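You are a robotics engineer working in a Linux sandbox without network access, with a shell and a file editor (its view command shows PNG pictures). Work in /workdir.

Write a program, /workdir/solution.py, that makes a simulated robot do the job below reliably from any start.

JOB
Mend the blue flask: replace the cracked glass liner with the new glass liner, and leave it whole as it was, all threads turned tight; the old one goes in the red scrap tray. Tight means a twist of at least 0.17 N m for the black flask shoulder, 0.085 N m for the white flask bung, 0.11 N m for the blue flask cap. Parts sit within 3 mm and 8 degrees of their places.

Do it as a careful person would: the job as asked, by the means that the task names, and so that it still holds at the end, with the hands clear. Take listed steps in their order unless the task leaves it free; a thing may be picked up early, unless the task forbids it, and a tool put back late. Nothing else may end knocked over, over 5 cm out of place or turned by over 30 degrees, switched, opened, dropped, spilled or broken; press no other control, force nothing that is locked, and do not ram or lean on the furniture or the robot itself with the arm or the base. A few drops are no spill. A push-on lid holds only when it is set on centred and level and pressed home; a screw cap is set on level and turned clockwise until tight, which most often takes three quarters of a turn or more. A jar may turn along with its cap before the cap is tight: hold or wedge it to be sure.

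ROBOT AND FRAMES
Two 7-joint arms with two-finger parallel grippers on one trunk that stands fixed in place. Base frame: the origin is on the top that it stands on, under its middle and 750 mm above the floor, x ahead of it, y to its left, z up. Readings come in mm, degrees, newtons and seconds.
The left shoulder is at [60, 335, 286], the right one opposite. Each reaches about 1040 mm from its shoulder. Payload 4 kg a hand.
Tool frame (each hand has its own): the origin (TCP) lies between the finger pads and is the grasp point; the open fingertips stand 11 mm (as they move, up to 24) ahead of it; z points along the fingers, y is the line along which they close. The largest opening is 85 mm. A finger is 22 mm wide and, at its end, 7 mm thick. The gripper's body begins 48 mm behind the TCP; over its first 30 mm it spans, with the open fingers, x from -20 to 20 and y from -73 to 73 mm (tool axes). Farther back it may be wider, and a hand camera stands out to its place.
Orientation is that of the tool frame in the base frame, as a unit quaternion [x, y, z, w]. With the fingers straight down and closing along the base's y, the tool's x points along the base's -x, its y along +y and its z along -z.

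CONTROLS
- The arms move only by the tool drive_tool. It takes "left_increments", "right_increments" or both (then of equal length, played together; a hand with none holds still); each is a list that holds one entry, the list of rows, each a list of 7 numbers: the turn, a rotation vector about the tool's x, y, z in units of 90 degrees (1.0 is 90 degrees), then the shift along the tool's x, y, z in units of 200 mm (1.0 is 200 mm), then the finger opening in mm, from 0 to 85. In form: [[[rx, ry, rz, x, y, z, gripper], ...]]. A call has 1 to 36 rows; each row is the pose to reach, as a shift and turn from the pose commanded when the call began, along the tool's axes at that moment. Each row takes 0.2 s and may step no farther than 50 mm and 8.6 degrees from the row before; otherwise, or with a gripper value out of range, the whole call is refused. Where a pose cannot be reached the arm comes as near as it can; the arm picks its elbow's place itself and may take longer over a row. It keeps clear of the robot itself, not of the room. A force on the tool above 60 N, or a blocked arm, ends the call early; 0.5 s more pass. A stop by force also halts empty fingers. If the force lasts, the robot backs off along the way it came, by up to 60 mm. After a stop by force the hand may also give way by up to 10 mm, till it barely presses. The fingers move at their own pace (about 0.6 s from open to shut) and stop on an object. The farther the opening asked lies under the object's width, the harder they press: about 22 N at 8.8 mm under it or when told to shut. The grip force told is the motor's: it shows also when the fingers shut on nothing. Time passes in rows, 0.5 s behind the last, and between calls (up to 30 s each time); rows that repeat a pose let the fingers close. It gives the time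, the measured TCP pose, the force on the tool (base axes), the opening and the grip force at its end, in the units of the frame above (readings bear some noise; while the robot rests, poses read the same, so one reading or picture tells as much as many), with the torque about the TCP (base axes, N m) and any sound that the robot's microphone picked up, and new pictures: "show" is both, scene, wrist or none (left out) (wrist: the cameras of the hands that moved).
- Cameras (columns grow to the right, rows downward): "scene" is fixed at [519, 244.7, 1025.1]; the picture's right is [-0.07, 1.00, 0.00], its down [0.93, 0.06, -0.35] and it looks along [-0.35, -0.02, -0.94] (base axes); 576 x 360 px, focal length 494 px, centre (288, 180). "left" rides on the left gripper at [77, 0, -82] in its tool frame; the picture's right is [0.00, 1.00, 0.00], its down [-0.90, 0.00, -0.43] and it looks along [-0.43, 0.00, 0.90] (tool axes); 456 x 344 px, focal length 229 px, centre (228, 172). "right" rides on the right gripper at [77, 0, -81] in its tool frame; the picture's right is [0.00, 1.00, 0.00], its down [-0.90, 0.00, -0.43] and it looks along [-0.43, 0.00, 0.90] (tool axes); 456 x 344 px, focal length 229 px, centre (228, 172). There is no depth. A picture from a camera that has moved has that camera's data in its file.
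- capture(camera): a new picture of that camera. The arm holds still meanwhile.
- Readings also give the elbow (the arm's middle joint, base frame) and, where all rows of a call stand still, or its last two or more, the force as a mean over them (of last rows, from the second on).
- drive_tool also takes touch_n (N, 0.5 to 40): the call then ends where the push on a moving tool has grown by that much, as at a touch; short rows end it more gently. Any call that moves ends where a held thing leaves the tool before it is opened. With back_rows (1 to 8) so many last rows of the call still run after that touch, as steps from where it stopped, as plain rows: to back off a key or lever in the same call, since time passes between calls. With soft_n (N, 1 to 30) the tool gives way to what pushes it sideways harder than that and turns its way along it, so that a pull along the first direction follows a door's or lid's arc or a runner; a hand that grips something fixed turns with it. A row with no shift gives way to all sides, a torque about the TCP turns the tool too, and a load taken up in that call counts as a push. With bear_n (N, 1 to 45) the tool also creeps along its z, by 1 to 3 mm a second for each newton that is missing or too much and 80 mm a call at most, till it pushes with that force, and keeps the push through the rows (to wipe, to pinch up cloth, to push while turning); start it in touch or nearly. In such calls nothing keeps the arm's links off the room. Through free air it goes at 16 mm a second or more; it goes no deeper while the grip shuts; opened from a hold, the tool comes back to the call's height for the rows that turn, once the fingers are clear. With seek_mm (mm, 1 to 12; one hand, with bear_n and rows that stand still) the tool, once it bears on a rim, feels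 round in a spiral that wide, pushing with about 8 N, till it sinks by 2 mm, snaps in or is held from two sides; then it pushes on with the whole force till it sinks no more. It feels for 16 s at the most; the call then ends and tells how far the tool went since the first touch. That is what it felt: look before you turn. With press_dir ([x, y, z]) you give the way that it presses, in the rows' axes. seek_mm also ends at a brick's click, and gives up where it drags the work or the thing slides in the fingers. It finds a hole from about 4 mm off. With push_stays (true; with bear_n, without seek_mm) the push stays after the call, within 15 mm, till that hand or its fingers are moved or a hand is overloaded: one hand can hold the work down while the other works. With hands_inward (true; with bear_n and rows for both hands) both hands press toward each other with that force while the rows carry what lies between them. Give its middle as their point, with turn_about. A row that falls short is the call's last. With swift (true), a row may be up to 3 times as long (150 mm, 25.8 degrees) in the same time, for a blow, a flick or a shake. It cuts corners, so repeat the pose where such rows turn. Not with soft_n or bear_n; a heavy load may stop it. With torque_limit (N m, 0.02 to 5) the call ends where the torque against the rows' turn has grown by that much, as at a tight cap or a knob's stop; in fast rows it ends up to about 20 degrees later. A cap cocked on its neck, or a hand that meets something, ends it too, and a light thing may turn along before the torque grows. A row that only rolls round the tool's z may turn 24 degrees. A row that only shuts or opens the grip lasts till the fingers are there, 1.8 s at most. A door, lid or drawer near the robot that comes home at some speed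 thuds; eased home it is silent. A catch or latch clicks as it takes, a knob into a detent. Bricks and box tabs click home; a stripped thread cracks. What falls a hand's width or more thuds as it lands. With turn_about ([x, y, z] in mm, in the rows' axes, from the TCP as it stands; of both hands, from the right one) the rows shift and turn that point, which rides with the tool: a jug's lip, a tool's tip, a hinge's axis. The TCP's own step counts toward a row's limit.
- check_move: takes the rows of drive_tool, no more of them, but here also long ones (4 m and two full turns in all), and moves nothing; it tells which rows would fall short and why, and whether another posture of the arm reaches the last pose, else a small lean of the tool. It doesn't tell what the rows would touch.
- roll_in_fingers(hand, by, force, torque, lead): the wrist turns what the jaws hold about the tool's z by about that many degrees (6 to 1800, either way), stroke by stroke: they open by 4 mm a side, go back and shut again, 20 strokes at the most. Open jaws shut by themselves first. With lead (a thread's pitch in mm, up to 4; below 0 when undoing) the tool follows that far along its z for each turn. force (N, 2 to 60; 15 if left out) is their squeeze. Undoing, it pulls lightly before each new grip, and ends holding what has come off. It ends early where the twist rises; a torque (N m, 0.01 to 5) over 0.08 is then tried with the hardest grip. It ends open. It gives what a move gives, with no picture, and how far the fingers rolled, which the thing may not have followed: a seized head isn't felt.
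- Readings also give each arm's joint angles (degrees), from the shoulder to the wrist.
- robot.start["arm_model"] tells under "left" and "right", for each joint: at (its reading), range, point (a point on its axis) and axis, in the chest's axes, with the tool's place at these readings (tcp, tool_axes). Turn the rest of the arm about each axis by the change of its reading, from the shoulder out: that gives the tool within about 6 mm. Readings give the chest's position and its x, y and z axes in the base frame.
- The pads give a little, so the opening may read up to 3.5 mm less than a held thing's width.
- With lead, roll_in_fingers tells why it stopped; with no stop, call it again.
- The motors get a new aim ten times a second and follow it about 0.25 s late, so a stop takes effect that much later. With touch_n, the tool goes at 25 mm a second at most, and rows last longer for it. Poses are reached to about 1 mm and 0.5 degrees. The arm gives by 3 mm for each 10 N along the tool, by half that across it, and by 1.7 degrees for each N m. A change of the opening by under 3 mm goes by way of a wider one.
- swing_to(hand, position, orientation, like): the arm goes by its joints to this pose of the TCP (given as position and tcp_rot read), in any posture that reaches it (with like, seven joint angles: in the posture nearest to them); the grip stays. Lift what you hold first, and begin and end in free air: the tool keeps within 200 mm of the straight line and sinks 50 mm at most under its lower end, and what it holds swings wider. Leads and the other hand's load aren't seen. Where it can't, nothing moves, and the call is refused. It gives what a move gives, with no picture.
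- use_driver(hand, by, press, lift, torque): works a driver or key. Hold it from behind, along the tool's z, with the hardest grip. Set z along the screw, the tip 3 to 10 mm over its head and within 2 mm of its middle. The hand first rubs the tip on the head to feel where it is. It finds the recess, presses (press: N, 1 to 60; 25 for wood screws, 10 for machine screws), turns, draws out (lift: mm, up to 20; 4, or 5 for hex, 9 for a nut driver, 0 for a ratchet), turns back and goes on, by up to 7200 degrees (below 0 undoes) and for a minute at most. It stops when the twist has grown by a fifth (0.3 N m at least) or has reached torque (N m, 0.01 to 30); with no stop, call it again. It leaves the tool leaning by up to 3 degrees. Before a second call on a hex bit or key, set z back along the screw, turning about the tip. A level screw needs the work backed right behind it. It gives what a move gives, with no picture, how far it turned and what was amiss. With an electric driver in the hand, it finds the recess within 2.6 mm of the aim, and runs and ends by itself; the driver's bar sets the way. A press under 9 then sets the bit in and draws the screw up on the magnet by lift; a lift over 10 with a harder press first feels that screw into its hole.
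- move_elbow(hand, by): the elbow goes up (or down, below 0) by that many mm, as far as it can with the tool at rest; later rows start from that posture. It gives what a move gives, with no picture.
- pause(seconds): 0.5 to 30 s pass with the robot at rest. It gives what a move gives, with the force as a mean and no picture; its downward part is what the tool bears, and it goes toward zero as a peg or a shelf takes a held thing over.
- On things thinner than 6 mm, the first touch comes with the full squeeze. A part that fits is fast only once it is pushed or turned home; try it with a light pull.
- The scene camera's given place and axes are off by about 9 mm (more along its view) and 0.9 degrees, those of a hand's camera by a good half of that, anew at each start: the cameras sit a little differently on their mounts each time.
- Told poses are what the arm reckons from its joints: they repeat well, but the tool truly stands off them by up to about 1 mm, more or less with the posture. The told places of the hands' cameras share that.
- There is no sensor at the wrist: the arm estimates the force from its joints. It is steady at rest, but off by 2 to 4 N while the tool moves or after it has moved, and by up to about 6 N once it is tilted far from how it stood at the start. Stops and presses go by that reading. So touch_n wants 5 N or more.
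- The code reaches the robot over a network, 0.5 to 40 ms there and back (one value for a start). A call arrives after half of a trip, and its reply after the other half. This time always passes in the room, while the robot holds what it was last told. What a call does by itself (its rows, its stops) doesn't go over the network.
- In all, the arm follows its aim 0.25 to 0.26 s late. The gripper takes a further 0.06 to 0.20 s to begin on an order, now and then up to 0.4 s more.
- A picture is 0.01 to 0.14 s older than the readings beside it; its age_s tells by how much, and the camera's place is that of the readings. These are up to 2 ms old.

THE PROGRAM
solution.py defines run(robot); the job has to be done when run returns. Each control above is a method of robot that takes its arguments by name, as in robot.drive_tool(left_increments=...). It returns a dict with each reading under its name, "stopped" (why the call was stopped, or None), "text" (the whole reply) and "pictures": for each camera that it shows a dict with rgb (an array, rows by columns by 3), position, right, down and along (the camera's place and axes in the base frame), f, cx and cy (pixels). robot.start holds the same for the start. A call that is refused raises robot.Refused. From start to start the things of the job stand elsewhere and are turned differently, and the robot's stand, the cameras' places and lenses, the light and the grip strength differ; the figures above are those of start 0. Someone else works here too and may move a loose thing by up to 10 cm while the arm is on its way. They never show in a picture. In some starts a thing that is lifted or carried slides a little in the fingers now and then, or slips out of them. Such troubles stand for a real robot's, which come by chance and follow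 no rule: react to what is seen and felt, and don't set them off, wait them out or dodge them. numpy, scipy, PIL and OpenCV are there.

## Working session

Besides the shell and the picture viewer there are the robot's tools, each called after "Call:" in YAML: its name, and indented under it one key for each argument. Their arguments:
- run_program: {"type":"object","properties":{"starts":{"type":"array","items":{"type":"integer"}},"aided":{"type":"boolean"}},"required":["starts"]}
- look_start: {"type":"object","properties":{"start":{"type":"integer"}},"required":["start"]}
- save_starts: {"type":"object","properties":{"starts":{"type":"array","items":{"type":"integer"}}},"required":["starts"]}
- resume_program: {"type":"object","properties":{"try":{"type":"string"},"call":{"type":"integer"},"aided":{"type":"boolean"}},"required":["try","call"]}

Start 0 reads:
time: 0.0
left_position: [464.6, 546.2, 348.2]
left_tcp_rot: [0.0, 1.0, 0.0, 0.0]
left_wrist_force: [0.0, 0.0, 0.0]
left_wrist_torque: [0.0, 0.0, 0.0]
left_grip_width: 85.2
left_grasp_force: 0.1
left_joint angles: [-1.2, 22.9, 42.5, 75.1, -15.2, 87.7, -138.0]
left_elbow: [227.0, 341.0, 672.0]
right_position: [459.2, 23.9, 374.0]
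right_tcp_rot: [0.0, 1.0, 0.0, 0.0]
right_wrist_force: [0.0, 0.0, 0.0]
right_wrist_torque: [0.0, 0.0, 0.0]
right_grip_width: 85.2
right_grasp_force: 0.0
right_joint angles: [39.5, 31.9, -4.2, 50.9, 2.2, 97.2, 137.3]
right_elbow: [235.0, -193.1, 643.0]
chest position: [-0.0, 0.0, 285.9]
chest axes: [[1.0, 0.0, 0.0], [0.0, 1.0, 0.0], [0.0, 0.0, 1.0]]
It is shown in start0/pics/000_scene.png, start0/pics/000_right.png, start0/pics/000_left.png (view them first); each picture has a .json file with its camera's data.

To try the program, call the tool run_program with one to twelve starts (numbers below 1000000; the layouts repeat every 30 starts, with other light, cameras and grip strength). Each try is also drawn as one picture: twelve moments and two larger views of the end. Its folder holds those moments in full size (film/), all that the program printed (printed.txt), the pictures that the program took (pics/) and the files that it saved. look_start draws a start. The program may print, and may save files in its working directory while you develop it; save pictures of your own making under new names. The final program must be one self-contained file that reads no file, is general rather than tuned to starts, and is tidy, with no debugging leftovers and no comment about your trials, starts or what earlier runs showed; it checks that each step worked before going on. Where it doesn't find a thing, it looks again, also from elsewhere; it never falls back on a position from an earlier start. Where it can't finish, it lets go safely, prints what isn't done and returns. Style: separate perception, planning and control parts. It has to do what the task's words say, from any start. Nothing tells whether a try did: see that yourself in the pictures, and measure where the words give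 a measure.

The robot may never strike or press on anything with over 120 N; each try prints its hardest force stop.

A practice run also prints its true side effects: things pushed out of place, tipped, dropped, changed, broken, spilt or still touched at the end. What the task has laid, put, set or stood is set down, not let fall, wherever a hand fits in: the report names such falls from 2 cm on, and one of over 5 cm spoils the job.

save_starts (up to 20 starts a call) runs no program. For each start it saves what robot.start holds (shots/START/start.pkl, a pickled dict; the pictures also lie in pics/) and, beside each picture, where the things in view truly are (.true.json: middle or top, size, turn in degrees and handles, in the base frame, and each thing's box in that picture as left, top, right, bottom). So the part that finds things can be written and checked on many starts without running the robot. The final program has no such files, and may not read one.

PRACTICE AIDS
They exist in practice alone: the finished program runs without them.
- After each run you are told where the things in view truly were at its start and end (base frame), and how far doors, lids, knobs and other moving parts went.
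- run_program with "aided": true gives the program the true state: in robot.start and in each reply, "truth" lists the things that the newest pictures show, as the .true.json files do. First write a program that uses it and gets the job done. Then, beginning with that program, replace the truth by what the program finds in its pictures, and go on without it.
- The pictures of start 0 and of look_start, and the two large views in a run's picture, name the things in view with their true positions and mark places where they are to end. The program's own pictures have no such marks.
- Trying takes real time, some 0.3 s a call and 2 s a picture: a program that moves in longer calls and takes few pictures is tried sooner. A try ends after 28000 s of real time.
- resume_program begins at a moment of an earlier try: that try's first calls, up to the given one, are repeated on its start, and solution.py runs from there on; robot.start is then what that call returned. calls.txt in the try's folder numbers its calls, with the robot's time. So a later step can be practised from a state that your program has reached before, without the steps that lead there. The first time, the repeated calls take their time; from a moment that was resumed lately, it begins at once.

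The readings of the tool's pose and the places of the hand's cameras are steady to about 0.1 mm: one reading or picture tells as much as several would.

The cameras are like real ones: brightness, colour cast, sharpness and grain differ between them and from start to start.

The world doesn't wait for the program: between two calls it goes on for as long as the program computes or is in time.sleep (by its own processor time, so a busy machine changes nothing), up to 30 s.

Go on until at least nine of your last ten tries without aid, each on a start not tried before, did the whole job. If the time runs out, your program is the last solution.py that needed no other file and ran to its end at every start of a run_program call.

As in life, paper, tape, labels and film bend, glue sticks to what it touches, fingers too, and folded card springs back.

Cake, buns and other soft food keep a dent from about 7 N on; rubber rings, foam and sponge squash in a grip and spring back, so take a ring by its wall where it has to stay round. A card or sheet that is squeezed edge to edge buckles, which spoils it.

```bash
cd /workdir; ls -laR . | head -50; cat start0/pics/*.json; nproc; free -g; python3 -V
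```

```text
.:
total 16
drwxr-xr-x  4 agent agent 4096 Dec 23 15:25 .
drwxr-xr-x 22 root  root  4096 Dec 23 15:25 ..
drwxr-xr-x  2 agent agent 4096 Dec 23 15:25 pics
drwxr-xr-x  3 agent agent 4096 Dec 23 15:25 start0

./pics:
total 8
drwxr-xr-x 2 agent agent 4096 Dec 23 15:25 .
drwxr-xr-x 4 agent agent 4096 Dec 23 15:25 ..

./start0:
total 12
drwxr-xr-x 3 agent agent 4096 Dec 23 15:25 .
drwxr-xr-x 4 agent agent 4096 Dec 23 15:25 ..
drwxr-xr-x 2 agent agent 4096 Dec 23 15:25 pics

./start0/pics:
total 708
drwxr-xr-x 2 agent agent   4096 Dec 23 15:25 .
drwxr-xr-x 3 agent agent   4096 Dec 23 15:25 ..
-rw-r--r-- 1 agent agent    192 Jan  1  1970 000_left.json
-rw-r--r-- 1 agent agent 210062 Jan  1  1970 000_left.png
-rw-r--r-- 1 agent agent    191 Jan  1  1970 000_right.json
-rw-r--r-- 1 agent agent 160279 Jan  1  1970 000_right.png
-rw-r--r-- 1 agent agent    196 Jan  1  1970 000_scene.json
-rw-r--r-- 1 agent agent 327591 Jan  1  1970 000_scene.png
{"position": [387.8, 545.3, 430.8], "right": [0.0005, 1.0, 0.0009], "down": [0.9029, -0.0009, 0.4299], "along": [0.4299, 0.0005, -0.9029], "f": 229.3, "cx": 228.0, "cy": 172.0, "age_s": 0.042}{"position": [382.3, 22.1, 455.9], "right": [0.0007, 1.0, 0.0011], "down": [0.9023, -0.0011, 0.4311], "along": [0.4311, 0.0008, -0.9023], "f": 229.3, "cx": 228.0, "cy": 172.0, "age_s": 0.048}{"position": [519.0, 244.7, 1025.1], "right": [-0.0678, 0.9977, 0.0], "down": [0.9347, 0.0635, -0.3497], "along": [-0.3489, -0.0237, -0.9369], "f": 494.5, "cx": 288.0, "cy": 180.0, "age_s": 0.078}2
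               total        used        free      shared  buff/cache   available
Mem:               3           0           3           0           0           3
Swap:              0           0           0
Python 3.13.15
```

View /workdir/start0/pics/000_scene.png

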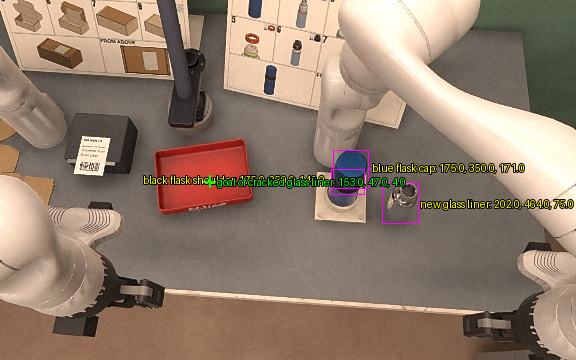

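View /workdir/start0/pics/000_right.png

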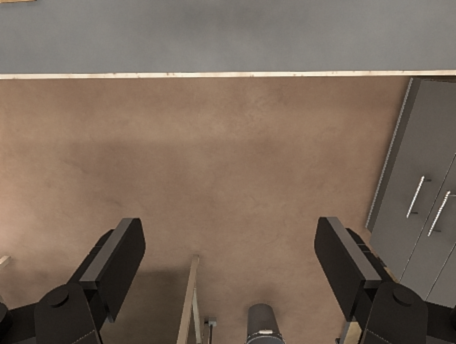

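View /workdir/start0/pics/000_left.png

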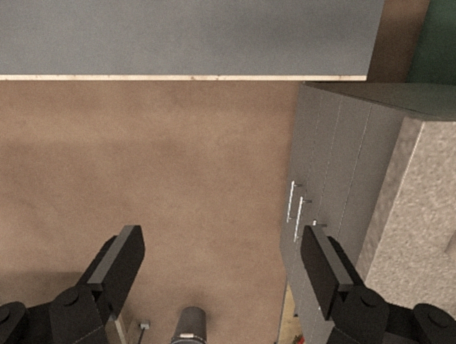

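Call:
save_starts:
  starts: [0,1,2,3,4,5,6,7,8,9,10,11,12,13,14,15,16,17,18,19]

```text
shots/0: start.pkl, pics/000_scene.true.json, pics/000_right.true.json, pics/000_left.true.json
shots/1: start.pkl, pics/000_scene.true.json, pics/000_right.true.json, pics/000_left.true.json
shots/2: start.pkl, pics/000_scene.true.json, pics/000_right.true.json, pics/000_left.true.json
shots/3: start.pkl, pics/000_scene.true.json, pics/000_right.true.json, pics/000_left.true.json
shots/4: start.pkl, pics/000_scene.true.json, pics/000_right.true.json, pics/000_left.true.json
shots/5: start.pkl, pics/000_scene.true.json, pics/000_right.true.json, pics/000_left.true.json
shots/6: start.pkl, pics/000_scene.true.json, pics/000_right.true.json, pics/000_left.true.json
shots/7: start.pkl, pics/000_scene.true.json, pics/000_right.true.json, pics/000_left.true.json
shots/8: start.pkl, pics/000_scene.true.json, pics/000_right.true.json, pics/000_left.true.json
shots/9: start.pkl, pics/000_scene.true.json, pics/000_right.true.json, pics/000_left.true.json
shots/10: start.pkl, pics/000_scene.true.json, pics/000_right.true.json, pics/000_left.true.json
shots/11: start.pkl, pics/000_scene.true.json, pics/000_right.true.json, pics/000_left.true.json
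shots/12: start.pkl, pics/000_scene.true.json, pics/000_right.true.json, pics/000_left.true.json
shots/13: start.pkl, pics/000_scene.true.json, pics/000_right.true.json, pics/000_left.true.json
shots/14: start.pkl, pics/000_scene.true.json, pics/000_right.true.json, pics/000_left.true.json
shots/15: start.pkl, pics/000_scene.true.json, pics/000_right.true.json, pics/000_left.true.json
shots/16: start.pkl, pics/000_scene.true.json, pics/000_right.true.json, pics/000_left.true.json
shots/17: start.pkl, pics/000_scene.true.json, pics/000_right.true.json, pics/000_left.true.json
shots/18: start.pkl, pics/000_scene.true.json, pics/000_right.true.json, pics/000_left.true.json
shots/19: start.pkl, pics/000_scene.true.json, pics/000_right.true.json, pics/000_left.true.json
```

Call:
look_start:
  start: 1

```text
time: 0.0
left_position: [403.4, 487.2, 374.5]
left_tcp_rot: [0.0, 1.0, 0.0, 0.0]
left_wrist_force: [0.0, 0.0, 0.0]
left_wrist_torque: [0.0, 0.0, 0.0]
left_grip_width: 85.3
left_grasp_force: 0.0
left_joint angles: [10.0, 9.7, 42.6, 85.7, -6.5, 87.2, -147.5]
left_elbow: [134.9, 324.1, 699.9]
right_position: [376.4, 1.2, 314.7]
right_tcp_rot: [0.0, 1.0, 0.001, 0.0]
right_wrist_force: [0.0, 0.0, 0.0]
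right_wrist_torque: [0.0, 0.0, 0.0]
right_grip_width: 85.3
right_grasp_force: 0.1
right_joint angles: [46.0, 20.6, -0.1, 79.5, 0.0, 79.8, 133.8]
right_elbow: [167.0, -227.1, 680.0]
chest position: [-0.0, -0.0, 285.6]
chest axes: [[1.0, 0.0, 0.0], [0.0, 1.0, 0.0], [0.0, 0.0, 1.0]]
pictures: runs/002_start1/pics/000_scene.png, runs/002_start1/pics/000_right.png, runs/002_start1/pics/000_left.png
```

```bash
cd /workdir; cat shots/0/pics/*.true.json; echo; python3 -c "
import pickle,pprint
d=pickle.load(open('shots/0/start.pkl','rb'))
for k,v in d.items():
    if k=='pictures':
        for c,p in v.items(): print(c,{a:(b if a!='rgb' else b.shape) for a,b in p.items()})
    else: print(k,':',v)
"
```

```text
{"time_s": 0.0, "things": [{"name": "new glass liner", "centre": [202.0, 464.0, 75.0], "size": [53.0, 53.0, 150.0], "yaw": -29.0, "tilt": 0, "foot_top_z": [0.0, 150.0]}, {"name": "black flask shoulder", "centre": [175.0, 350.0, 146.0], "size": [64.0, 64.0, 52.0], "yaw": 90.0, "tilt": 0, "foot_top_z": [120.0, 173.0]}, {"name": "blue flask cap", "centre": [175.0, 350.0, 171.0], "size": [60.0, 60.0, 48.0], "yaw": 90.0, "tilt": 0, "foot_top_z": [147.0, 195.0]}, {"name": "scrap tray", "top": [153.0, 47.0, 4.0], "size": [194.0, 134.0], "yaw": 103.0}]}{"time_s": 0.0, "things": [{"name": "new glass liner", "centre": [202.0, 464.0, 75.0], "size": [53.0, 53.0, 150.0], "yaw": -29.0, "tilt": 0, "foot_top_z": [0.0, 150.0]}, {"name": "black flask shoulder", "centre": [175.0, 350.0, 146.0], "size": [64.0, 64.0, 52.0], "yaw": 90.0, "tilt": 0, "foot_top_z": [120.0, 173.0]}, {"name": "blue flask cap", "centre": [175.0, 350.0, 171.0], "size": [60.0, 60.0, 48.0], "yaw": 90.0, "tilt": 0, "foot_top_z": [147.0, 195.0]}, {"name": "scrap tray", "top": [153.0, 47.0, 4.0], "size": [194.0, 134.0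], "yaw": 103.0}]}{"time_s": 0.0, "things": [{"name": "new glass liner", "centre": [202.0, 464.0, 75.0], "size": [53.0, 53.0, 150.0], "yaw": -29.0, "tilt": 0, "foot_top_z": [0.0, 150.0], "box": [382, 182, 418, 223]}, {"name": "black flask shoulder", "centre": [175.0, 350.0, 146.0], "size": [64.0, 64.0, 52.0], "yaw": 90.0, "tilt": 0, "foot_top_z": [120.0, 173.0], "box": [331, 169, 364, 194]}, {"name": "blue flask cap", "centre": [175.0, 350.0, 171.0], "size": [60.0, 60.0, 48.0], "yaw": 90.0, "tilt": 0, "foot_top_z": [147.0, 195.0], "box": [333, 150, 368, 188]}, {"name": "scrap tray", "top": [153.0, 47.0, 4.0], "size": [194.0, 134.0], "yaw": 103.0}]}
stopped : None
text : time: 0.0
left_position: [464.6, 546.2, 348.2]
left_tcp_rot: [0.0, 1.0, 0.0, 0.0]
left_wrist_force: [0.0, 0.0, 0.0]
left_wrist_torque: [0.0, 0.0, 0.0]
left_grip_width: 85.2
left_grasp_force: 0.1
left_joint angles: [-1.2, 22.9, 42.5, 75.1, -15.2, 87.7, -138.0]
left_elbow: [227.0, 341.0, 672.0]
right_position: [459.2, 23.9, 374.0]
right_tcp_rot: [0.0, 1.0, 0.0, 0.0]
right_wrist_force: [0.0, 0.0, 0.0]
right_wrist_torque: [0.0, 0.0, 0.0]
right_grip_width: 85.2
right_grasp_force: 0.0
right_joint angles: [39.5, 31.9, -4.2, 50.9, 2.2, 97.2, 137.3]
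right_elbow: [235.0, -193.1, 643.0]
chest position: [-0.0, 0.0, 285.9]
chest axes: [[1.0, 0.0, 0.0], [0.0, 1.0, 0.0], [0.0, 0.0, 1.0]]
time : 0.0
left_position : [464.6, 546.2, 348.2]
left_tcp_rot : [0.0, 1.0, 0.0, 0.0]
left_wrist_force : [0.0, 0.0, 0.0]
left_wrist_torque : [0.0, 0.0, 0.0]
left_grip_width : 85.2
left_grasp_force : 0.1
left_joint angles : [-1.2, 22.9, 42.5, 75.1, -15.2, 87.7, -138.0]
left_elbow : [227.0, 341.0, 672.0]
right_position : [459.2, 23.9, 374.0]
right_tcp_rot : [0.0, 1.0, 0.0, 0.0]
right_wrist_force : [0.0, 0.0, 0.0]
right_wrist_torque : [0.0, 0.0, 0.0]
right_grip_width : 85.2
right_grasp_force : 0.0
right_joint angles : [39.5, 31.9, -4.2, 50.9, 2.2, 97.2, 137.3]
right_elbow : [235.0, -193.1, 643.0]
chest position : [-0.0, 0.0, 285.9]
chest axes : [[1.0, 0.0, 0.0], [0.0, 1.0, 0.0], [0.0, 0.0, 1.0]]
scene {'position': array([ 519. ,  244.7, 1025.1]), 'right': array([-0.0678,  0.9977,  0.    ]), 'down': array([ 0.9347,  0.0635, -0.3497]), 'along': array([-0.3489, -0.0237, -0.9369]), 'f': 494.5, 'cx': 288.0, 'cy': 180.0, 'age_s': 0.078, 'rgb': (360, 576, 3)}
right {'position': array([382.3,  22.1, 455.9]), 'right': array([7.0e-04, 1.0e+00, 1.1e-03]), 'down': array([ 0.9023, -0.0011,  0.4311]), 'along': array([ 4.311e-01,  8.000e-04, -9.023e-01]), 'f': 229.3, 'cx': 228.0, 'cy': 172.0, 'age_s': 0.048, 'rgb': (344, 456, 3)}
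left {'position': array([387.8, 545.3, 430.8]), 'right': array([5.e-04, 1.e+00, 9.e-04]), 'down': array([ 9.029e-01, -9.000e-04,  4.299e-01]), 'along': array([ 4.299e-01,  5.000e-04, -9.029e-01]), 'f': 229.3, 'cx': 228.0, 'cy': 172.0, 'age_s': 0.042, 'rgb': (344, 456, 3)}
arm_model : {'left': {'at': [-1.21, 22.85, 42.51, 75.1, -15.2, 87.72, -138.01], 'range': [[-175.0, 175.0], [-126.0, 126.0], [-175.0, 175.0], [2.0, 145.0], [-175.0, 175.0], [-117.0, 117.0], [-175.0, 175.0]], 'point': [[60.0, 330.0, -128.3], [59.9, 335.4, 0.0], [141.4, 343.5, 193.9], [227.2, 340.6, 386.1], [386.0, 475.4, 376.1], [464.8, 546.1, 371.9], [464.8, 546.0, 204.5]], 'axis': [[0.0, 0.0, -1.0], [-0.0211, 0.9998, 0.0], [0.3883, 0.0082, 0.9215], [-0.638, 0.7239, 0.2624], [0.7424, 0.6688, -0.0397], [-0.6693, 0.743, 0.0005], [-0.0004, 0.0004, -1.0]], 'slides': [False, False, False, False, False, False, False], 'tcp': [464.8, 546.1, 62.4], 'tool_axes': [[-1.0, -0.0004, 0.0004], [-0.0004, 1.0, 0.0004], [-0.0004, 0.0004, -1.0]]}, 'right': {'at': [39.51, 31.89, -4.15, 50.88, 2.21, 97.24, 137.26], 'range': [[-175.0, 175.0], [-126.0, 126.0], [-175.0, 175.0], [2.0, 145.0], [-175.0, 175.0], [-117.0, 117.0], [-175.0, 175.0]], 'point': [[60.0, -330.0, -128.3], [63.4, -334.1, 0.0], [153.2, -268.4, 178.7], [234.6, -193.0, 357.5], [382.1, -48.0, 384.2], [459.1, 23.5, 397.7], [459.1, 23.7, 230.2]], 'axis': [[0.0, 0.0, 1.0], [-0.6362, 0.7715, 0.0], [-0.4076, -0.3361, -0.8491], [-0.6819, 0.7304, 0.0382], [-0.7283, -0.6733, -0.127], [-0.6788, 0.7343, 0.0001], [-0.0007, -0.0007, 1.0]], 'slides': [False, False, False, False, False, False, False], 'tcp': [459.2, 23.8, 88.2], 'tool_axes': [[-1.0, -0.0002, -0.0007], [-0.0002, 1.0, 0.0007], [0.0007, 0.0007, -1.0]]}}
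```

Call:
save_starts:
  starts: [20,21,22,23,24,25,26,27,28,29]

```text
shots/20: start.pkl, pics/000_scene.true.json, pics/000_right.true.json, pics/000_left.true.json
shots/21: start.pkl, pics/000_scene.true.json, pics/000_right.true.json, pics/000_left.true.json
shots/22: start.pkl, pics/000_scene.true.json, pics/000_right.true.json, pics/000_left.true.json
shots/23: start.pkl, pics/000_scene.true.json, pics/000_right.true.json, pics/000_left.true.json
shots/24: start.pkl, pics/000_scene.true.json, pics/000_right.true.json, pics/000_left.true.json
shots/25: start.pkl, pics/000_scene.true.json, pics/000_right.true.json, pics/000_left.true.json
shots/26: start.pkl, pics/000_scene.true.json, pics/000_right.true.json, pics/000_left.true.json
shots/27: start.pkl, pics/000_scene.true.json, pics/000_right.true.json, pics/000_left.true.json
shots/28: start.pkl, pics/000_scene.true.json, pics/000_right.true.json, pics/000_left.true.json
shots/29: start.pkl, pics/000_scene.true.json, pics/000_right.true.json, pics/000_left.true.json
```

```bash
cd /workdir; mkdir -p tools view; python3 -c "
import pickle,json,numpy as np
from PIL import Image, ImageDraw
for s in range(30):
    d=pickle.load(open(f'shots/{s}/start.pkl','rb'))
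    t=json.load(open(f'shots/{s}/pics/000_scene.true.json'))
    print(s,[(x['name'][:9],x.get('centre',x.get('top')),x['size'],x['yaw']) for x in t['things']])
    print('    cam',d['scene']['position'],d['scene']['along'],d['scene']['f'],'L',d['left_position'],'R',d['right_position'],d['chest position'])
for k in range(3):
    M=Image.new('RGB',(576*3,360*4))
    for i in range(12):
        s=k*12+i
        if s>=30: break
        d=pickle.load(open(f'shots/{s}/start.pkl','rb'))
        im=Image.fromarray(d['scene']['rgb']); ImageDraw.Draw(im).text((5,5),str(s),fill=(255,255,0))
        M.paste(im,((i%3)*576,(i//3)*360))
    M.save(f'view/m{k}.png')
"
```

```text
0 [('new glass', [202.0, 464.0, 75.0], [53.0, 53.0, 150.0], -29.0), ('black fla', [175.0, 350.0, 146.0], [64.0, 64.0, 52.0], 90.0), ('blue flas', [175.0, 350.0, 171.0], [60.0, 60.0, 48.0], 90.0), ('scrap tra', [153.0, 47.0, 4.0], [194.0, 134.0], 103.0)]Traceback (most recent call last):
  File "<string>", line 8, in <module>
    print('    cam',d['scene']['position'],d['scene']['along'],d['scene']['f'],'L',d['left_position'],'R',d['right_position'],d['chest position'])
                    ~^^^^^^^^^
KeyError: 'scene'
```

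View /workdir/view/m0.png

```text
The path /workdir/view/m0.png does not exist. Please provide a valid path.
```

```bash
cd /workdir; python3 -c "
import pickle,json,numpy as np
from PIL import Image, ImageDraw
for s in range(30):
    d=pickle.load(open(f'shots/{s}/start.pkl','rb'))
    t=json.load(open(f'shots/{s}/pics/000_scene.true.json'))
    print(s,[(x['name'][:9],x.get('centre',x.get('top')),x['size'],x['yaw']) for x in t['things'] if 'black' not in x['name']])
    c=d['pictures']['scene']
    print('    cam',c['position'],c['along'],c['f'],'L',d['left_position'],'R',d['right_position'],d['chest position'][2])
for k in range(3):
    M=Image.new('RGB',(576*3,360*4))
    for i in range(12):
        s=k*12+i
        if s>=30: break
        d=pickle.load(open(f'shots/{s}/start.pkl','rb'))
        im=Image.fromarray(d['pictures']['scene']['rgb']); ImageDraw.Draw(im).text((5,5),str(s),fill=(255,255,0))
        M.paste(im,((i%3)*576,(i//3)*360))
    M.save(f'view/m{k}.png')
"
```

```text
0 [('new glass', [202.0, 464.0, 75.0], [53.0, 53.0, 150.0], -29.0), ('blue flas', [175.0, 350.0, 171.0], [60.0, 60.0, 48.0], 90.0), ('scrap tra', [153.0, 47.0, 4.0], [194.0, 134.0], 103.0)]
    cam [ 519.   244.7 1025.1] [-0.3489 -0.0237 -0.9369] 494.5 L [464.6, 546.2, 348.2] R [459.2, 23.9, 374.0] 285.9
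1 [('new glass', [76.0, -71.0, 75.0], [53.0, 53.0, 150.0], -84.0), ('blue flas', [125.0, 50.0, 171.0], [60.0, 60.0, 48.0], -90.0), ('scrap tra', [250.0, 355.0, 4.0], [194.0, 134.0], -124.0), ('flask lea', [391.0, -32.0, 133.0], [420.0, 193.0, 265.0], -97.0), ('mailer le', [489.0, 620.0, 133.0], [420.0, 193.0, 265.0], -90.0), ('blue flas', [125.0, 50.0, 69.0], [60.0, 60.0, 122.0], -90.0), ('label fee', [196.0, 580.0, 38.0], [120.0, 118.0, 75.0], -90.0), ('red scrap', [250.0, 355.0, 18.0], [200.0, 140.0, 35.0], -124.0)]
    cam [-310.7 -504.8  649.8] [ 0.5348  0.6903 -0.4872] 492.6 L [403.4, 487.2, 374.5] R [376.4, 1.2, 314.7] 285.6
2 [('new glass', [298.0, -289.0, 75.0], [53.0, 53.0, 150.0], -81.0), ('blue flas', [175.0, -100.0, 171.0], [60.0, 60.0, 48.0], -90.0), ('scrap tra', [119.0, 154.0, 4.0], [194.0, 134.0], -95.0), ('flask lea', [468.0, -111.0, 133.0], [420.0, 193.0, 265.0], -92.0), ('blue flas', [175.0, -100.0, 69.0], [60.0, 60.0, 122.0], -90.0)]
    cam [-222.1  585.9 1225.5] [ 0.3189 -0.5176 -0.794 ] 436.0 L [375.9, -2.2, 439.8] R [350.7, -415.4, 444.5] 285.9
3 [('new glass', [282.0, -441.0, 75.0], [53.0, 53.0, 150.0], -116.0), ('blue flas', [175.0, -200.0, 171.0], [60.0, 60.0, 48.0], -90.0), ('scrap tra', [225.0, 83.0, 4.0], [194.0, 134.0], -127.0), ('flask lea', [477.0, -283.0, 133.0], [420.0, 193.0, 265.0], -92.0), ('blue flas', [175.0, -200.0, 69.0], [60.0, 60.0, 122.0], -90.0), ('red scrap', [225.0, 83.0, 18.0], [200.0, 140.0, 35.0], -127.0)]
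    cam [-300.7  454.5  674.6] [ 0.4855 -0.6579 -0.5757] 381.5 L [369.1, -73.8, 335.7] R [461.8, -499.9, 364.1] 285.8
4 [('new glass', [237.0, 519.0, 75.0], [53.0, 53.0, 150.0], 88.0), ('blue flas', [175.0, 350.0, 171.0], [60.0, 60.0, 48.0], 90.0), ('scrap tra', [257.0, 94.0, 4.0], [194.0, 134.0], 79.0), ('red scrap', [257.0, 94.0, 18.0], [200.0, 140.0, 35.0], 79.0), ('blue flas', [175.0, 350.0, 69.0], [60.0, 60.0, 122.0], 90.0)]
    cam [ 524.3  217.2 1027.9] [-0.2777  0.1343 -0.9513] 374.2 L [376.6, 501.3, 393.2] R [373.6, 42.4, 338.2] 285.9
5 [('new glass', [279.0, -484.0, 75.0], [53.0, 53.0, 150.0], -165.0), ('blue flas', [175.0, -200.0, 171.0], [60.0, 60.0, 48.0], -90.0), ('flask lea', [478.0, -88.0, 133.0], [420.0, 193.0, 265.0], -104.0)]
    cam [-382.1 1400.  1557.5] [ 0.302  -0.7143 -0.6314] 494.5 L [376.2, -5.1, 444.8] R [325.5, -499.1, 419.5] 285.9
6 [('new glass', [60.0, -207.0, 75.0], [53.0, 53.0, 150.0], 74.0), ('blue flas', [125.0, 50.0, 171.0], [60.0, 60.0, 48.0], -90.0), ('scrap tra', [239.0, 333.0, 4.0], [194.0, 134.0], -98.0), ('flask lea', [471.0, 49.0, 133.0], [420.0, 193.0, 265.0], -91.0), ('mailer le', [489.0, 620.0, 133.0], [420.0, 193.0, 265.0], -90.0), ('blue flas', [125.0, 50.0, 69.0], [60.0, 60.0, 122.0], -90.0), ('address l', [156.0, 580.0, 75.0], [60.0, 85.0, 0.0], -90.0), ('label fee', [196.0, 580.0, 38.0], [120.0, 118.0, 75.0], -90.0), ('red scrap', [239.0, 333.0, 18.0], [200.0, 140.0, 35.0], -98.0)]
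    cam [-705.7 1129.3 1267.8] [ 0.4948 -0.5834 -0.6441] 494.5 L [435.8, 450.7, 381.1] R [375.5, 23.6, 339.3] 285.6
7 [('new glass', [313.0, -210.0, 75.0], [53.0, 53.0, 150.0], 177.0), ('blue flas', [175.0, -100.0, 171.0], [60.0, 60.0, 48.0], -90.0), ('scrap tra', [233.0, 151.0, 4.0], [194.0, 134.0], -62.0), ('flask lea', [513.0, 5.0, 133.0], [420.0, 193.0, 265.0], -92.0), ('blue flas', [175.0, -100.0, 69.0], [60.0, 60.0, 122.0], -90.0), ('red scrap', [233.0, 151.0, 18.0], [200.0, 140.0, 35.0], -62.0)]
    cam [-266.8  442.5  792. ] [ 0.5191 -0.5793 -0.6285] 398.8 L [459.6, 17.4, 362.2] R [426.3, -459.7, 404.1] 285.7Traceback (most recent call last):
  File "<string>", line 7, in <module>
    print(s,[(x['name'][:9],x.get('centre',x.get('top')),x['size'],x['yaw']) for x in t['things'] if 'black' not in x['name']])
                                                         ~^^^^^^^^
KeyError: 'size'
```

View /workdir/view/m0.png

```text
The path /workdir/view/m0.png does not exist. Please provide a valid path.
```

```bash
cd /workdir; python3 -c "
import pickle,json,numpy as np
from PIL import Image, ImageDraw
for s in range(30):
    d=pickle.load(open(f'shots/{s}/start.pkl','rb'))
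    t=json.load(open(f'shots/{s}/pics/000_scene.true.json'))
    keep=('new glass liner','blue flask cap','scrap tray','flask leaflet')
    print(s,[(x['name'][:9],x.get('centre',x.get('top')),x.get('yaw')) for x in t['things'] if x['name'] in keep], [x['name'] for x in t['things'] if x['name'] not in keep and 'flask' not in x['name'] and 'scrap' not in x['name']])
    c=d['pictures']['scene']
    print('    cam',c['position'],c['f'],'L',d['left_position'],'R',d['right_position'])
for k in range(3):
    M=Image.new('RGB',(576*3,360*4))
    for i in range(12):
        s=k*12+i
        if s>=30: break
        d=pickle.load(open(f'shots/{s}/start.pkl','rb'))
        im=Image.fromarray(d['pictures']['scene']['rgb']); ImageDraw.Draw(im).text((5,5),str(s),fill=(255,255,0))
        M.paste(im,((i%3)*576,(i//3)*360))
    M.save(f'view/m{k}.png')
"
```

```text
0 [('new glass', [202.0, 464.0, 75.0], -29.0), ('blue flas', [175.0, 350.0, 171.0], 90.0), ('scrap tra', [153.0, 47.0, 4.0], 103.0)] []
    cam [ 519.   244.7 1025.1] 494.5 L [464.6, 546.2, 348.2] R [459.2, 23.9, 374.0]
1 [('new glass', [76.0, -71.0, 75.0], -84.0), ('blue flas', [125.0, 50.0, 171.0], -90.0), ('scrap tra', [250.0, 355.0, 4.0], -124.0), ('flask lea', [391.0, -32.0, 133.0], -97.0)] ['mailer leaflet', 'label feeder']
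    cam [-310.7 -504.8  649.8] 492.6 L [403.4, 487.2, 374.5] R [376.4, 1.2, 314.7]
2 [('new glass', [298.0, -289.0, 75.0], -81.0), ('blue flas', [175.0, -100.0, 171.0], -90.0), ('scrap tra', [119.0, 154.0, 4.0], -95.0), ('flask lea', [468.0, -111.0, 133.0], -92.0)] []
    cam [-222.1  585.9 1225.5] 436.0 L [375.9, -2.2, 439.8] R [350.7, -415.4, 444.5]
3 [('new glass', [282.0, -441.0, 75.0], -116.0), ('blue flas', [175.0, -200.0, 171.0], -90.0), ('scrap tra', [225.0, 83.0, 4.0], -127.0), ('flask lea', [477.0, -283.0, 133.0], -92.0)] []
    cam [-300.7  454.5  674.6] 381.5 L [369.1, -73.8, 335.7] R [461.8, -499.9, 364.1]
4 [('new glass', [237.0, 519.0, 75.0], 88.0), ('blue flas', [175.0, 350.0, 171.0], 90.0), ('scrap tra', [257.0, 94.0, 4.0], 79.0)] []
    cam [ 524.3  217.2 1027.9] 374.2 L [376.6, 501.3, 393.2] R [373.6, 42.4, 338.2]
5 [('new glass', [279.0, -484.0, 75.0], -165.0), ('blue flas', [175.0, -200.0, 171.0], -90.0), ('flask lea', [478.0, -88.0, 133.0], -104.0)] []
    cam [-382.1 1400.  1557.5] 494.5 L [376.2, -5.1, 444.8] R [325.5, -499.1, 419.5]
6 [('new glass', [60.0, -207.0, 75.0], 74.0), ('blue flas', [125.0, 50.0, 171.0], -90.0), ('scrap tra', [239.0, 333.0, 4.0], -98.0), ('flask lea', [471.0, 49.0, 133.0], -91.0)] ['mailer leaflet', 'address label', 'label feeder']
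    cam [-705.7 1129.3 1267.8] 494.5 L [435.8, 450.7, 381.1] R [375.5, 23.6, 339.3]
7 [('new glass', [313.0, -210.0, 75.0], 177.0), ('blue flas', [175.0, -100.0, 171.0], -90.0), ('scrap tra', [233.0, 151.0, 4.0], -62.0), ('flask lea', [513.0, 5.0, 133.0], -92.0)] []
    cam [-266.8  442.5  792. ] 398.8 L [459.6, 17.4, 362.2] R [426.3, -459.7, 404.1]
8 [('new glass', [58.0, 685.0, 75.0], 60.0), ('blue flas', [175.0, 650.0, 171.0], 90.0), ('scrap tra', [270.0, 355.0, 4.0], 115.0), ('flask lea', [-104.0, 533.0, 133.0], 89.0)] ['address label', 'brown mailer right inner wall', 'brown mailer right front ear', 'brown mailer right wall top', 'brown mailer right outer wall', 'label feeder', 'brown mailer front wall', 'brown mailer right back ear', 'brown mailer']
    cam [ 731.8 1114.1 1087.8] 494.5 L [62.3, 677.0, 441.1] R [374.3, 42.4, 314.8]
9 [('new glass', [113.0, 182.0, 75.0], 68.0), ('blue flas', [175.0, -50.0, 171.0], 90.0), ('scrap tra', [256.0, -294.0, 4.0], 93.0)] []
    cam [888.  602.5 924.1] 494.5 L [455.5, 65.3, 387.0] R [373.3, -269.5, 373.6]
10 [('new glass', [280.0, -276.0, 75.0], -118.0), ('blue flas', [175.0, -100.0, 171.0], -90.0), ('scrap tra', [273.0, 212.0, 4.0], -93.0), ('flask lea', [500.0, -170.0, 133.0], -90.0)] []
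    cam [-567.7 -892.3 1347.5] 494.5 L [459.1, 21.8, 385.7] R [401.0, -367.9, 352.6]
11 [('new glass', [268.0, -238.0, 75.0], 57.0), ('blue flas', [175.0, -100.0, 171.0], -90.0), ('scrap tra', [191.0, 103.0, 4.0], -126.0), ('flask lea', [463.0, -118.0, 133.0], -101.0)] []
    cam [-829.5 1645.7  887.4] 494.5 L [374.8, -30.9, 444.7] R [425.7, -460.6, 385.1]
12 [('new glass', [183.0, -84.0, 75.0], -21.0), ('blue flas', [175.0, 50.0, 171.0], -90.0), ('scrap tra', [216.0, 249.0, 4.0], -87.0), ('flask lea', [473.0, 161.0, 133.0], -84.0)] ['mailer leaflet', 'address label', 'label feeder']
    cam [-224.2 -601.7 1058.9] 494.5 L [450.3, 436.1, 382.9] R [371.3, -54.3, 421.8]
13 [('new glass', [273.0, -43.0, 75.0], -178.0), ('blue flas', [175.0, -50.0, 171.0], -90.0), ('scrap tra', [249.0, 138.0, 4.0], -115.0), ('flask lea', [485.0, 18.0, 133.0], -95.0)] []
    cam [-173.7 -436.7  791.8] 494.5 L [350.9, 135.7, 391.7] R [407.5, -213.5, 368.3]
14 [('new glass', [98.0, -224.0, 75.0], 33.0), ('blue flas', [175.0, -100.0, 171.0], -90.0), ('scrap tra', [174.0, 122.0, 4.0], -125.0), ('flask lea', [426.0, -77.0, 133.0], -94.0)] []
    cam [-123.9 -144.2 1113.6] 388.3 L [375.6, 5.1, 445.8] R [435.8, -450.6, 406.5]
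15 [('new glass', [259.0, -111.0, 75.0], 105.0), ('blue flas', [175.0, -100.0, 171.0], -90.0), ('scrap tra', [145.0, 129.0, 4.0], -94.0), ('flask lea', [435.0, 21.0, 133.0], -82.0)] []
    cam [-558.7  680.8  853.9] 494.5 L [375.6, -15.5, 445.0] R [409.9, -474.2, 357.9]
16 [('new glass', [169.0, -334.0, 75.0], -55.0), ('blue flas', [175.0, -200.0, 171.0], -90.0), ('flask lea', [458.0, -183.0, 133.0], -107.0)] []
    cam [-310.1 1102.1 1146.7] 494.5 L [373.7, -43.5, 444.2] R [424.2, -461.9, 360.2]
17 [('new glass', [308.0, 428.0, 75.0], -46.0), ('blue flas', [175.0, 350.0, 171.0], 90.0), ('scrap tra', [227.0, 129.0, 4.0], 59.0)] ['address label', 'label feeder']
    cam [ 512.2 1044.6  658.6] 494.5 L [390.1, 429.7, 365.3] R [375.2, 28.8, 314.7]
18 [('new glass', [60.0, 584.0, 75.0], 180.0), ('blue flas', [175.0, 650.0, 171.0], 90.0), ('scrap tra', [219.0, 431.0, 4.0], 96.0), ('flask lea', [-107.0, 697.0, 133.0], 83.0)] ['address label', 'brown mailer right inner wall', 'brown mailer right front ear', 'brown mailer right wall top']
    cam [ 757.6 1065.4 1190.2] 494.5 L [62.0, 676.0, 393.4] R [368.7, 74.4, 405.6]
19 [('new glass', [146.0, -118.0, 75.0], -152.0), ('blue flas', [175.0, -200.0, 171.0], -90.0), ('scrap tra', [178.0, 60.0, 4.0], -114.0), ('flask lea', [442.0, -258.0, 133.0], -82.0)] []
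    cam [-520.5  599.8  902. ] 494.5 L [375.8, -17.2, 444.9] R [295.3, -456.2, 436.1]
20 [('new glass', [56.0, -545.0, 75.0], -104.0), ('blue flas', [175.0, -300.0, 171.0], -90.0), ('scrap tra', [174.0, -104.0, 4.0], -87.0), ('flask lea', [451.0, -307.0, 133.0], -91.0)] ['mailer leaflet']
    cam [-468.7  492.2  987.7] 494.5 L [459.1, -22.8, 405.7] R [406.3, -530.4, 389.4]
21 [('new glass', [293.0, -365.0, 75.0], -131.0), ('blue flas', [175.0, -200.0, 171.0], -90.0), ('scrap tra', [166.0, 108.0, 4.0], -92.0), ('flask lea', [508.0, -164.0, 133.0], -87.0)] []
    cam [-276.5  336.2  834.9] 355.6 L [373.1, -51.3, 444.8] R [429.5, -466.0, 379.9]
22 [('new glass', [223.0, -239.0, 75.0], -40.0), ('blue flas', [175.0, -100.0, 171.0], -90.0), ('scrap tra', [215.0, 142.0, 4.0], -63.0), ('flask lea', [481.0, -115.0, 133.0], -81.0)] []
    cam [-136.6 -471.3  897.8] 434.9 L [376.1, -8.5, 445.0] R [405.3, -361.7, 345.4]
23 [('new glass', [298.0, -244.0, 75.0], -154.0), ('blue flas', [175.0, -200.0, 171.0], -90.0), ('scrap tra', [171.0, 117.0, 4.0], -117.0), ('flask lea', [511.0, -174.0, 133.0], -92.0)] []
    cam [-309.6  436.5  689. ] 332.9 L [458.6, -27.3, 374.0] R [343.9, -502.5, 436.6]
24 [('new glass', [238.0, 526.0, 75.0], -64.0), ('blue flas', [175.0, 350.0, 171.0], 90.0), ('scrap tra', [180.0, 58.0, 4.0], 65.0)] []
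    cam [ 485.9  220.5 1046.3] 428.0 L [345.6, 523.0, 360.6] R [456.4, 54.7, 372.5]
25 [('new glass', [205.0, -431.0, 75.0], -147.0), ('blue flas', [175.0, -200.0, 171.0], -90.0), ('scrap tra', [204.0, 118.0, 4.0], -75.0), ('flask lea', [450.0, -281.0, 133.0], -110.0)] []
    cam [-734.3 -654.1 1470.7] 494.5 L [374.4, -39.3, 444.5] R [328.4, -504.3, 384.0]
26 [('new glass', [94.0, 620.0, 75.0], 19.0), ('blue flas', [175.0, 650.0, 171.0], 90.0), ('scrap tra', [223.0, 370.0, 4.0], 74.0), ('flask lea', [-59.0, 731.0, 133.0], 92.0)] ['address label', 'brown mailer right inner wall', 'brown mailer right front ear', 'brown mailer right wall top', 'brown mailer right outer wall', 'label feeder']
    cam [ 543.2 1043.   916.4] 494.5 L [62.4, 677.3, 402.7] R [372.0, 56.8, 390.7]
27 [('new glass', [316.0, -321.0, 75.0], -163.0), ('blue flas', [175.0, -100.0, 171.0], -90.0), ('scrap tra', [159.0, 146.0, 4.0], -88.0), ('flask lea', [517.0, -116.0, 133.0], -89.0)] []
    cam [-356.6  432.6  657.5] 367.6 L [459.9, -12.3, 382.4] R [372.0, -504.5, 401.5]
28 [('new glass', [227.0, -150.0, 75.0], 119.0), ('blue flas', [175.0, 0.0, 171.0], -90.0), ('scrap tra', [182.0, 181.0, 4.0], -95.0), ('flask lea', [484.0, -61.0, 133.0], -99.0)] []
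    cam [-110.6 -356.4  858.6] 494.5 L [353.2, 129.0, 408.4] R [361.0, -105.5, 374.1]
29 [('new glass', [232.0, -264.0, 75.0], 152.0), ('blue flas', [175.0, 0.0, 171.0], -90.0), ('scrap tra', [209.0, 212.0, 4.0], -87.0), ('flask lea', [475.0, 27.0, 133.0], -83.0)] []
    cam [-136.3  393.   883.3] 437.0 L [359.8, 109.9, 381.7] R [408.5, -211.7, 339.9]
```

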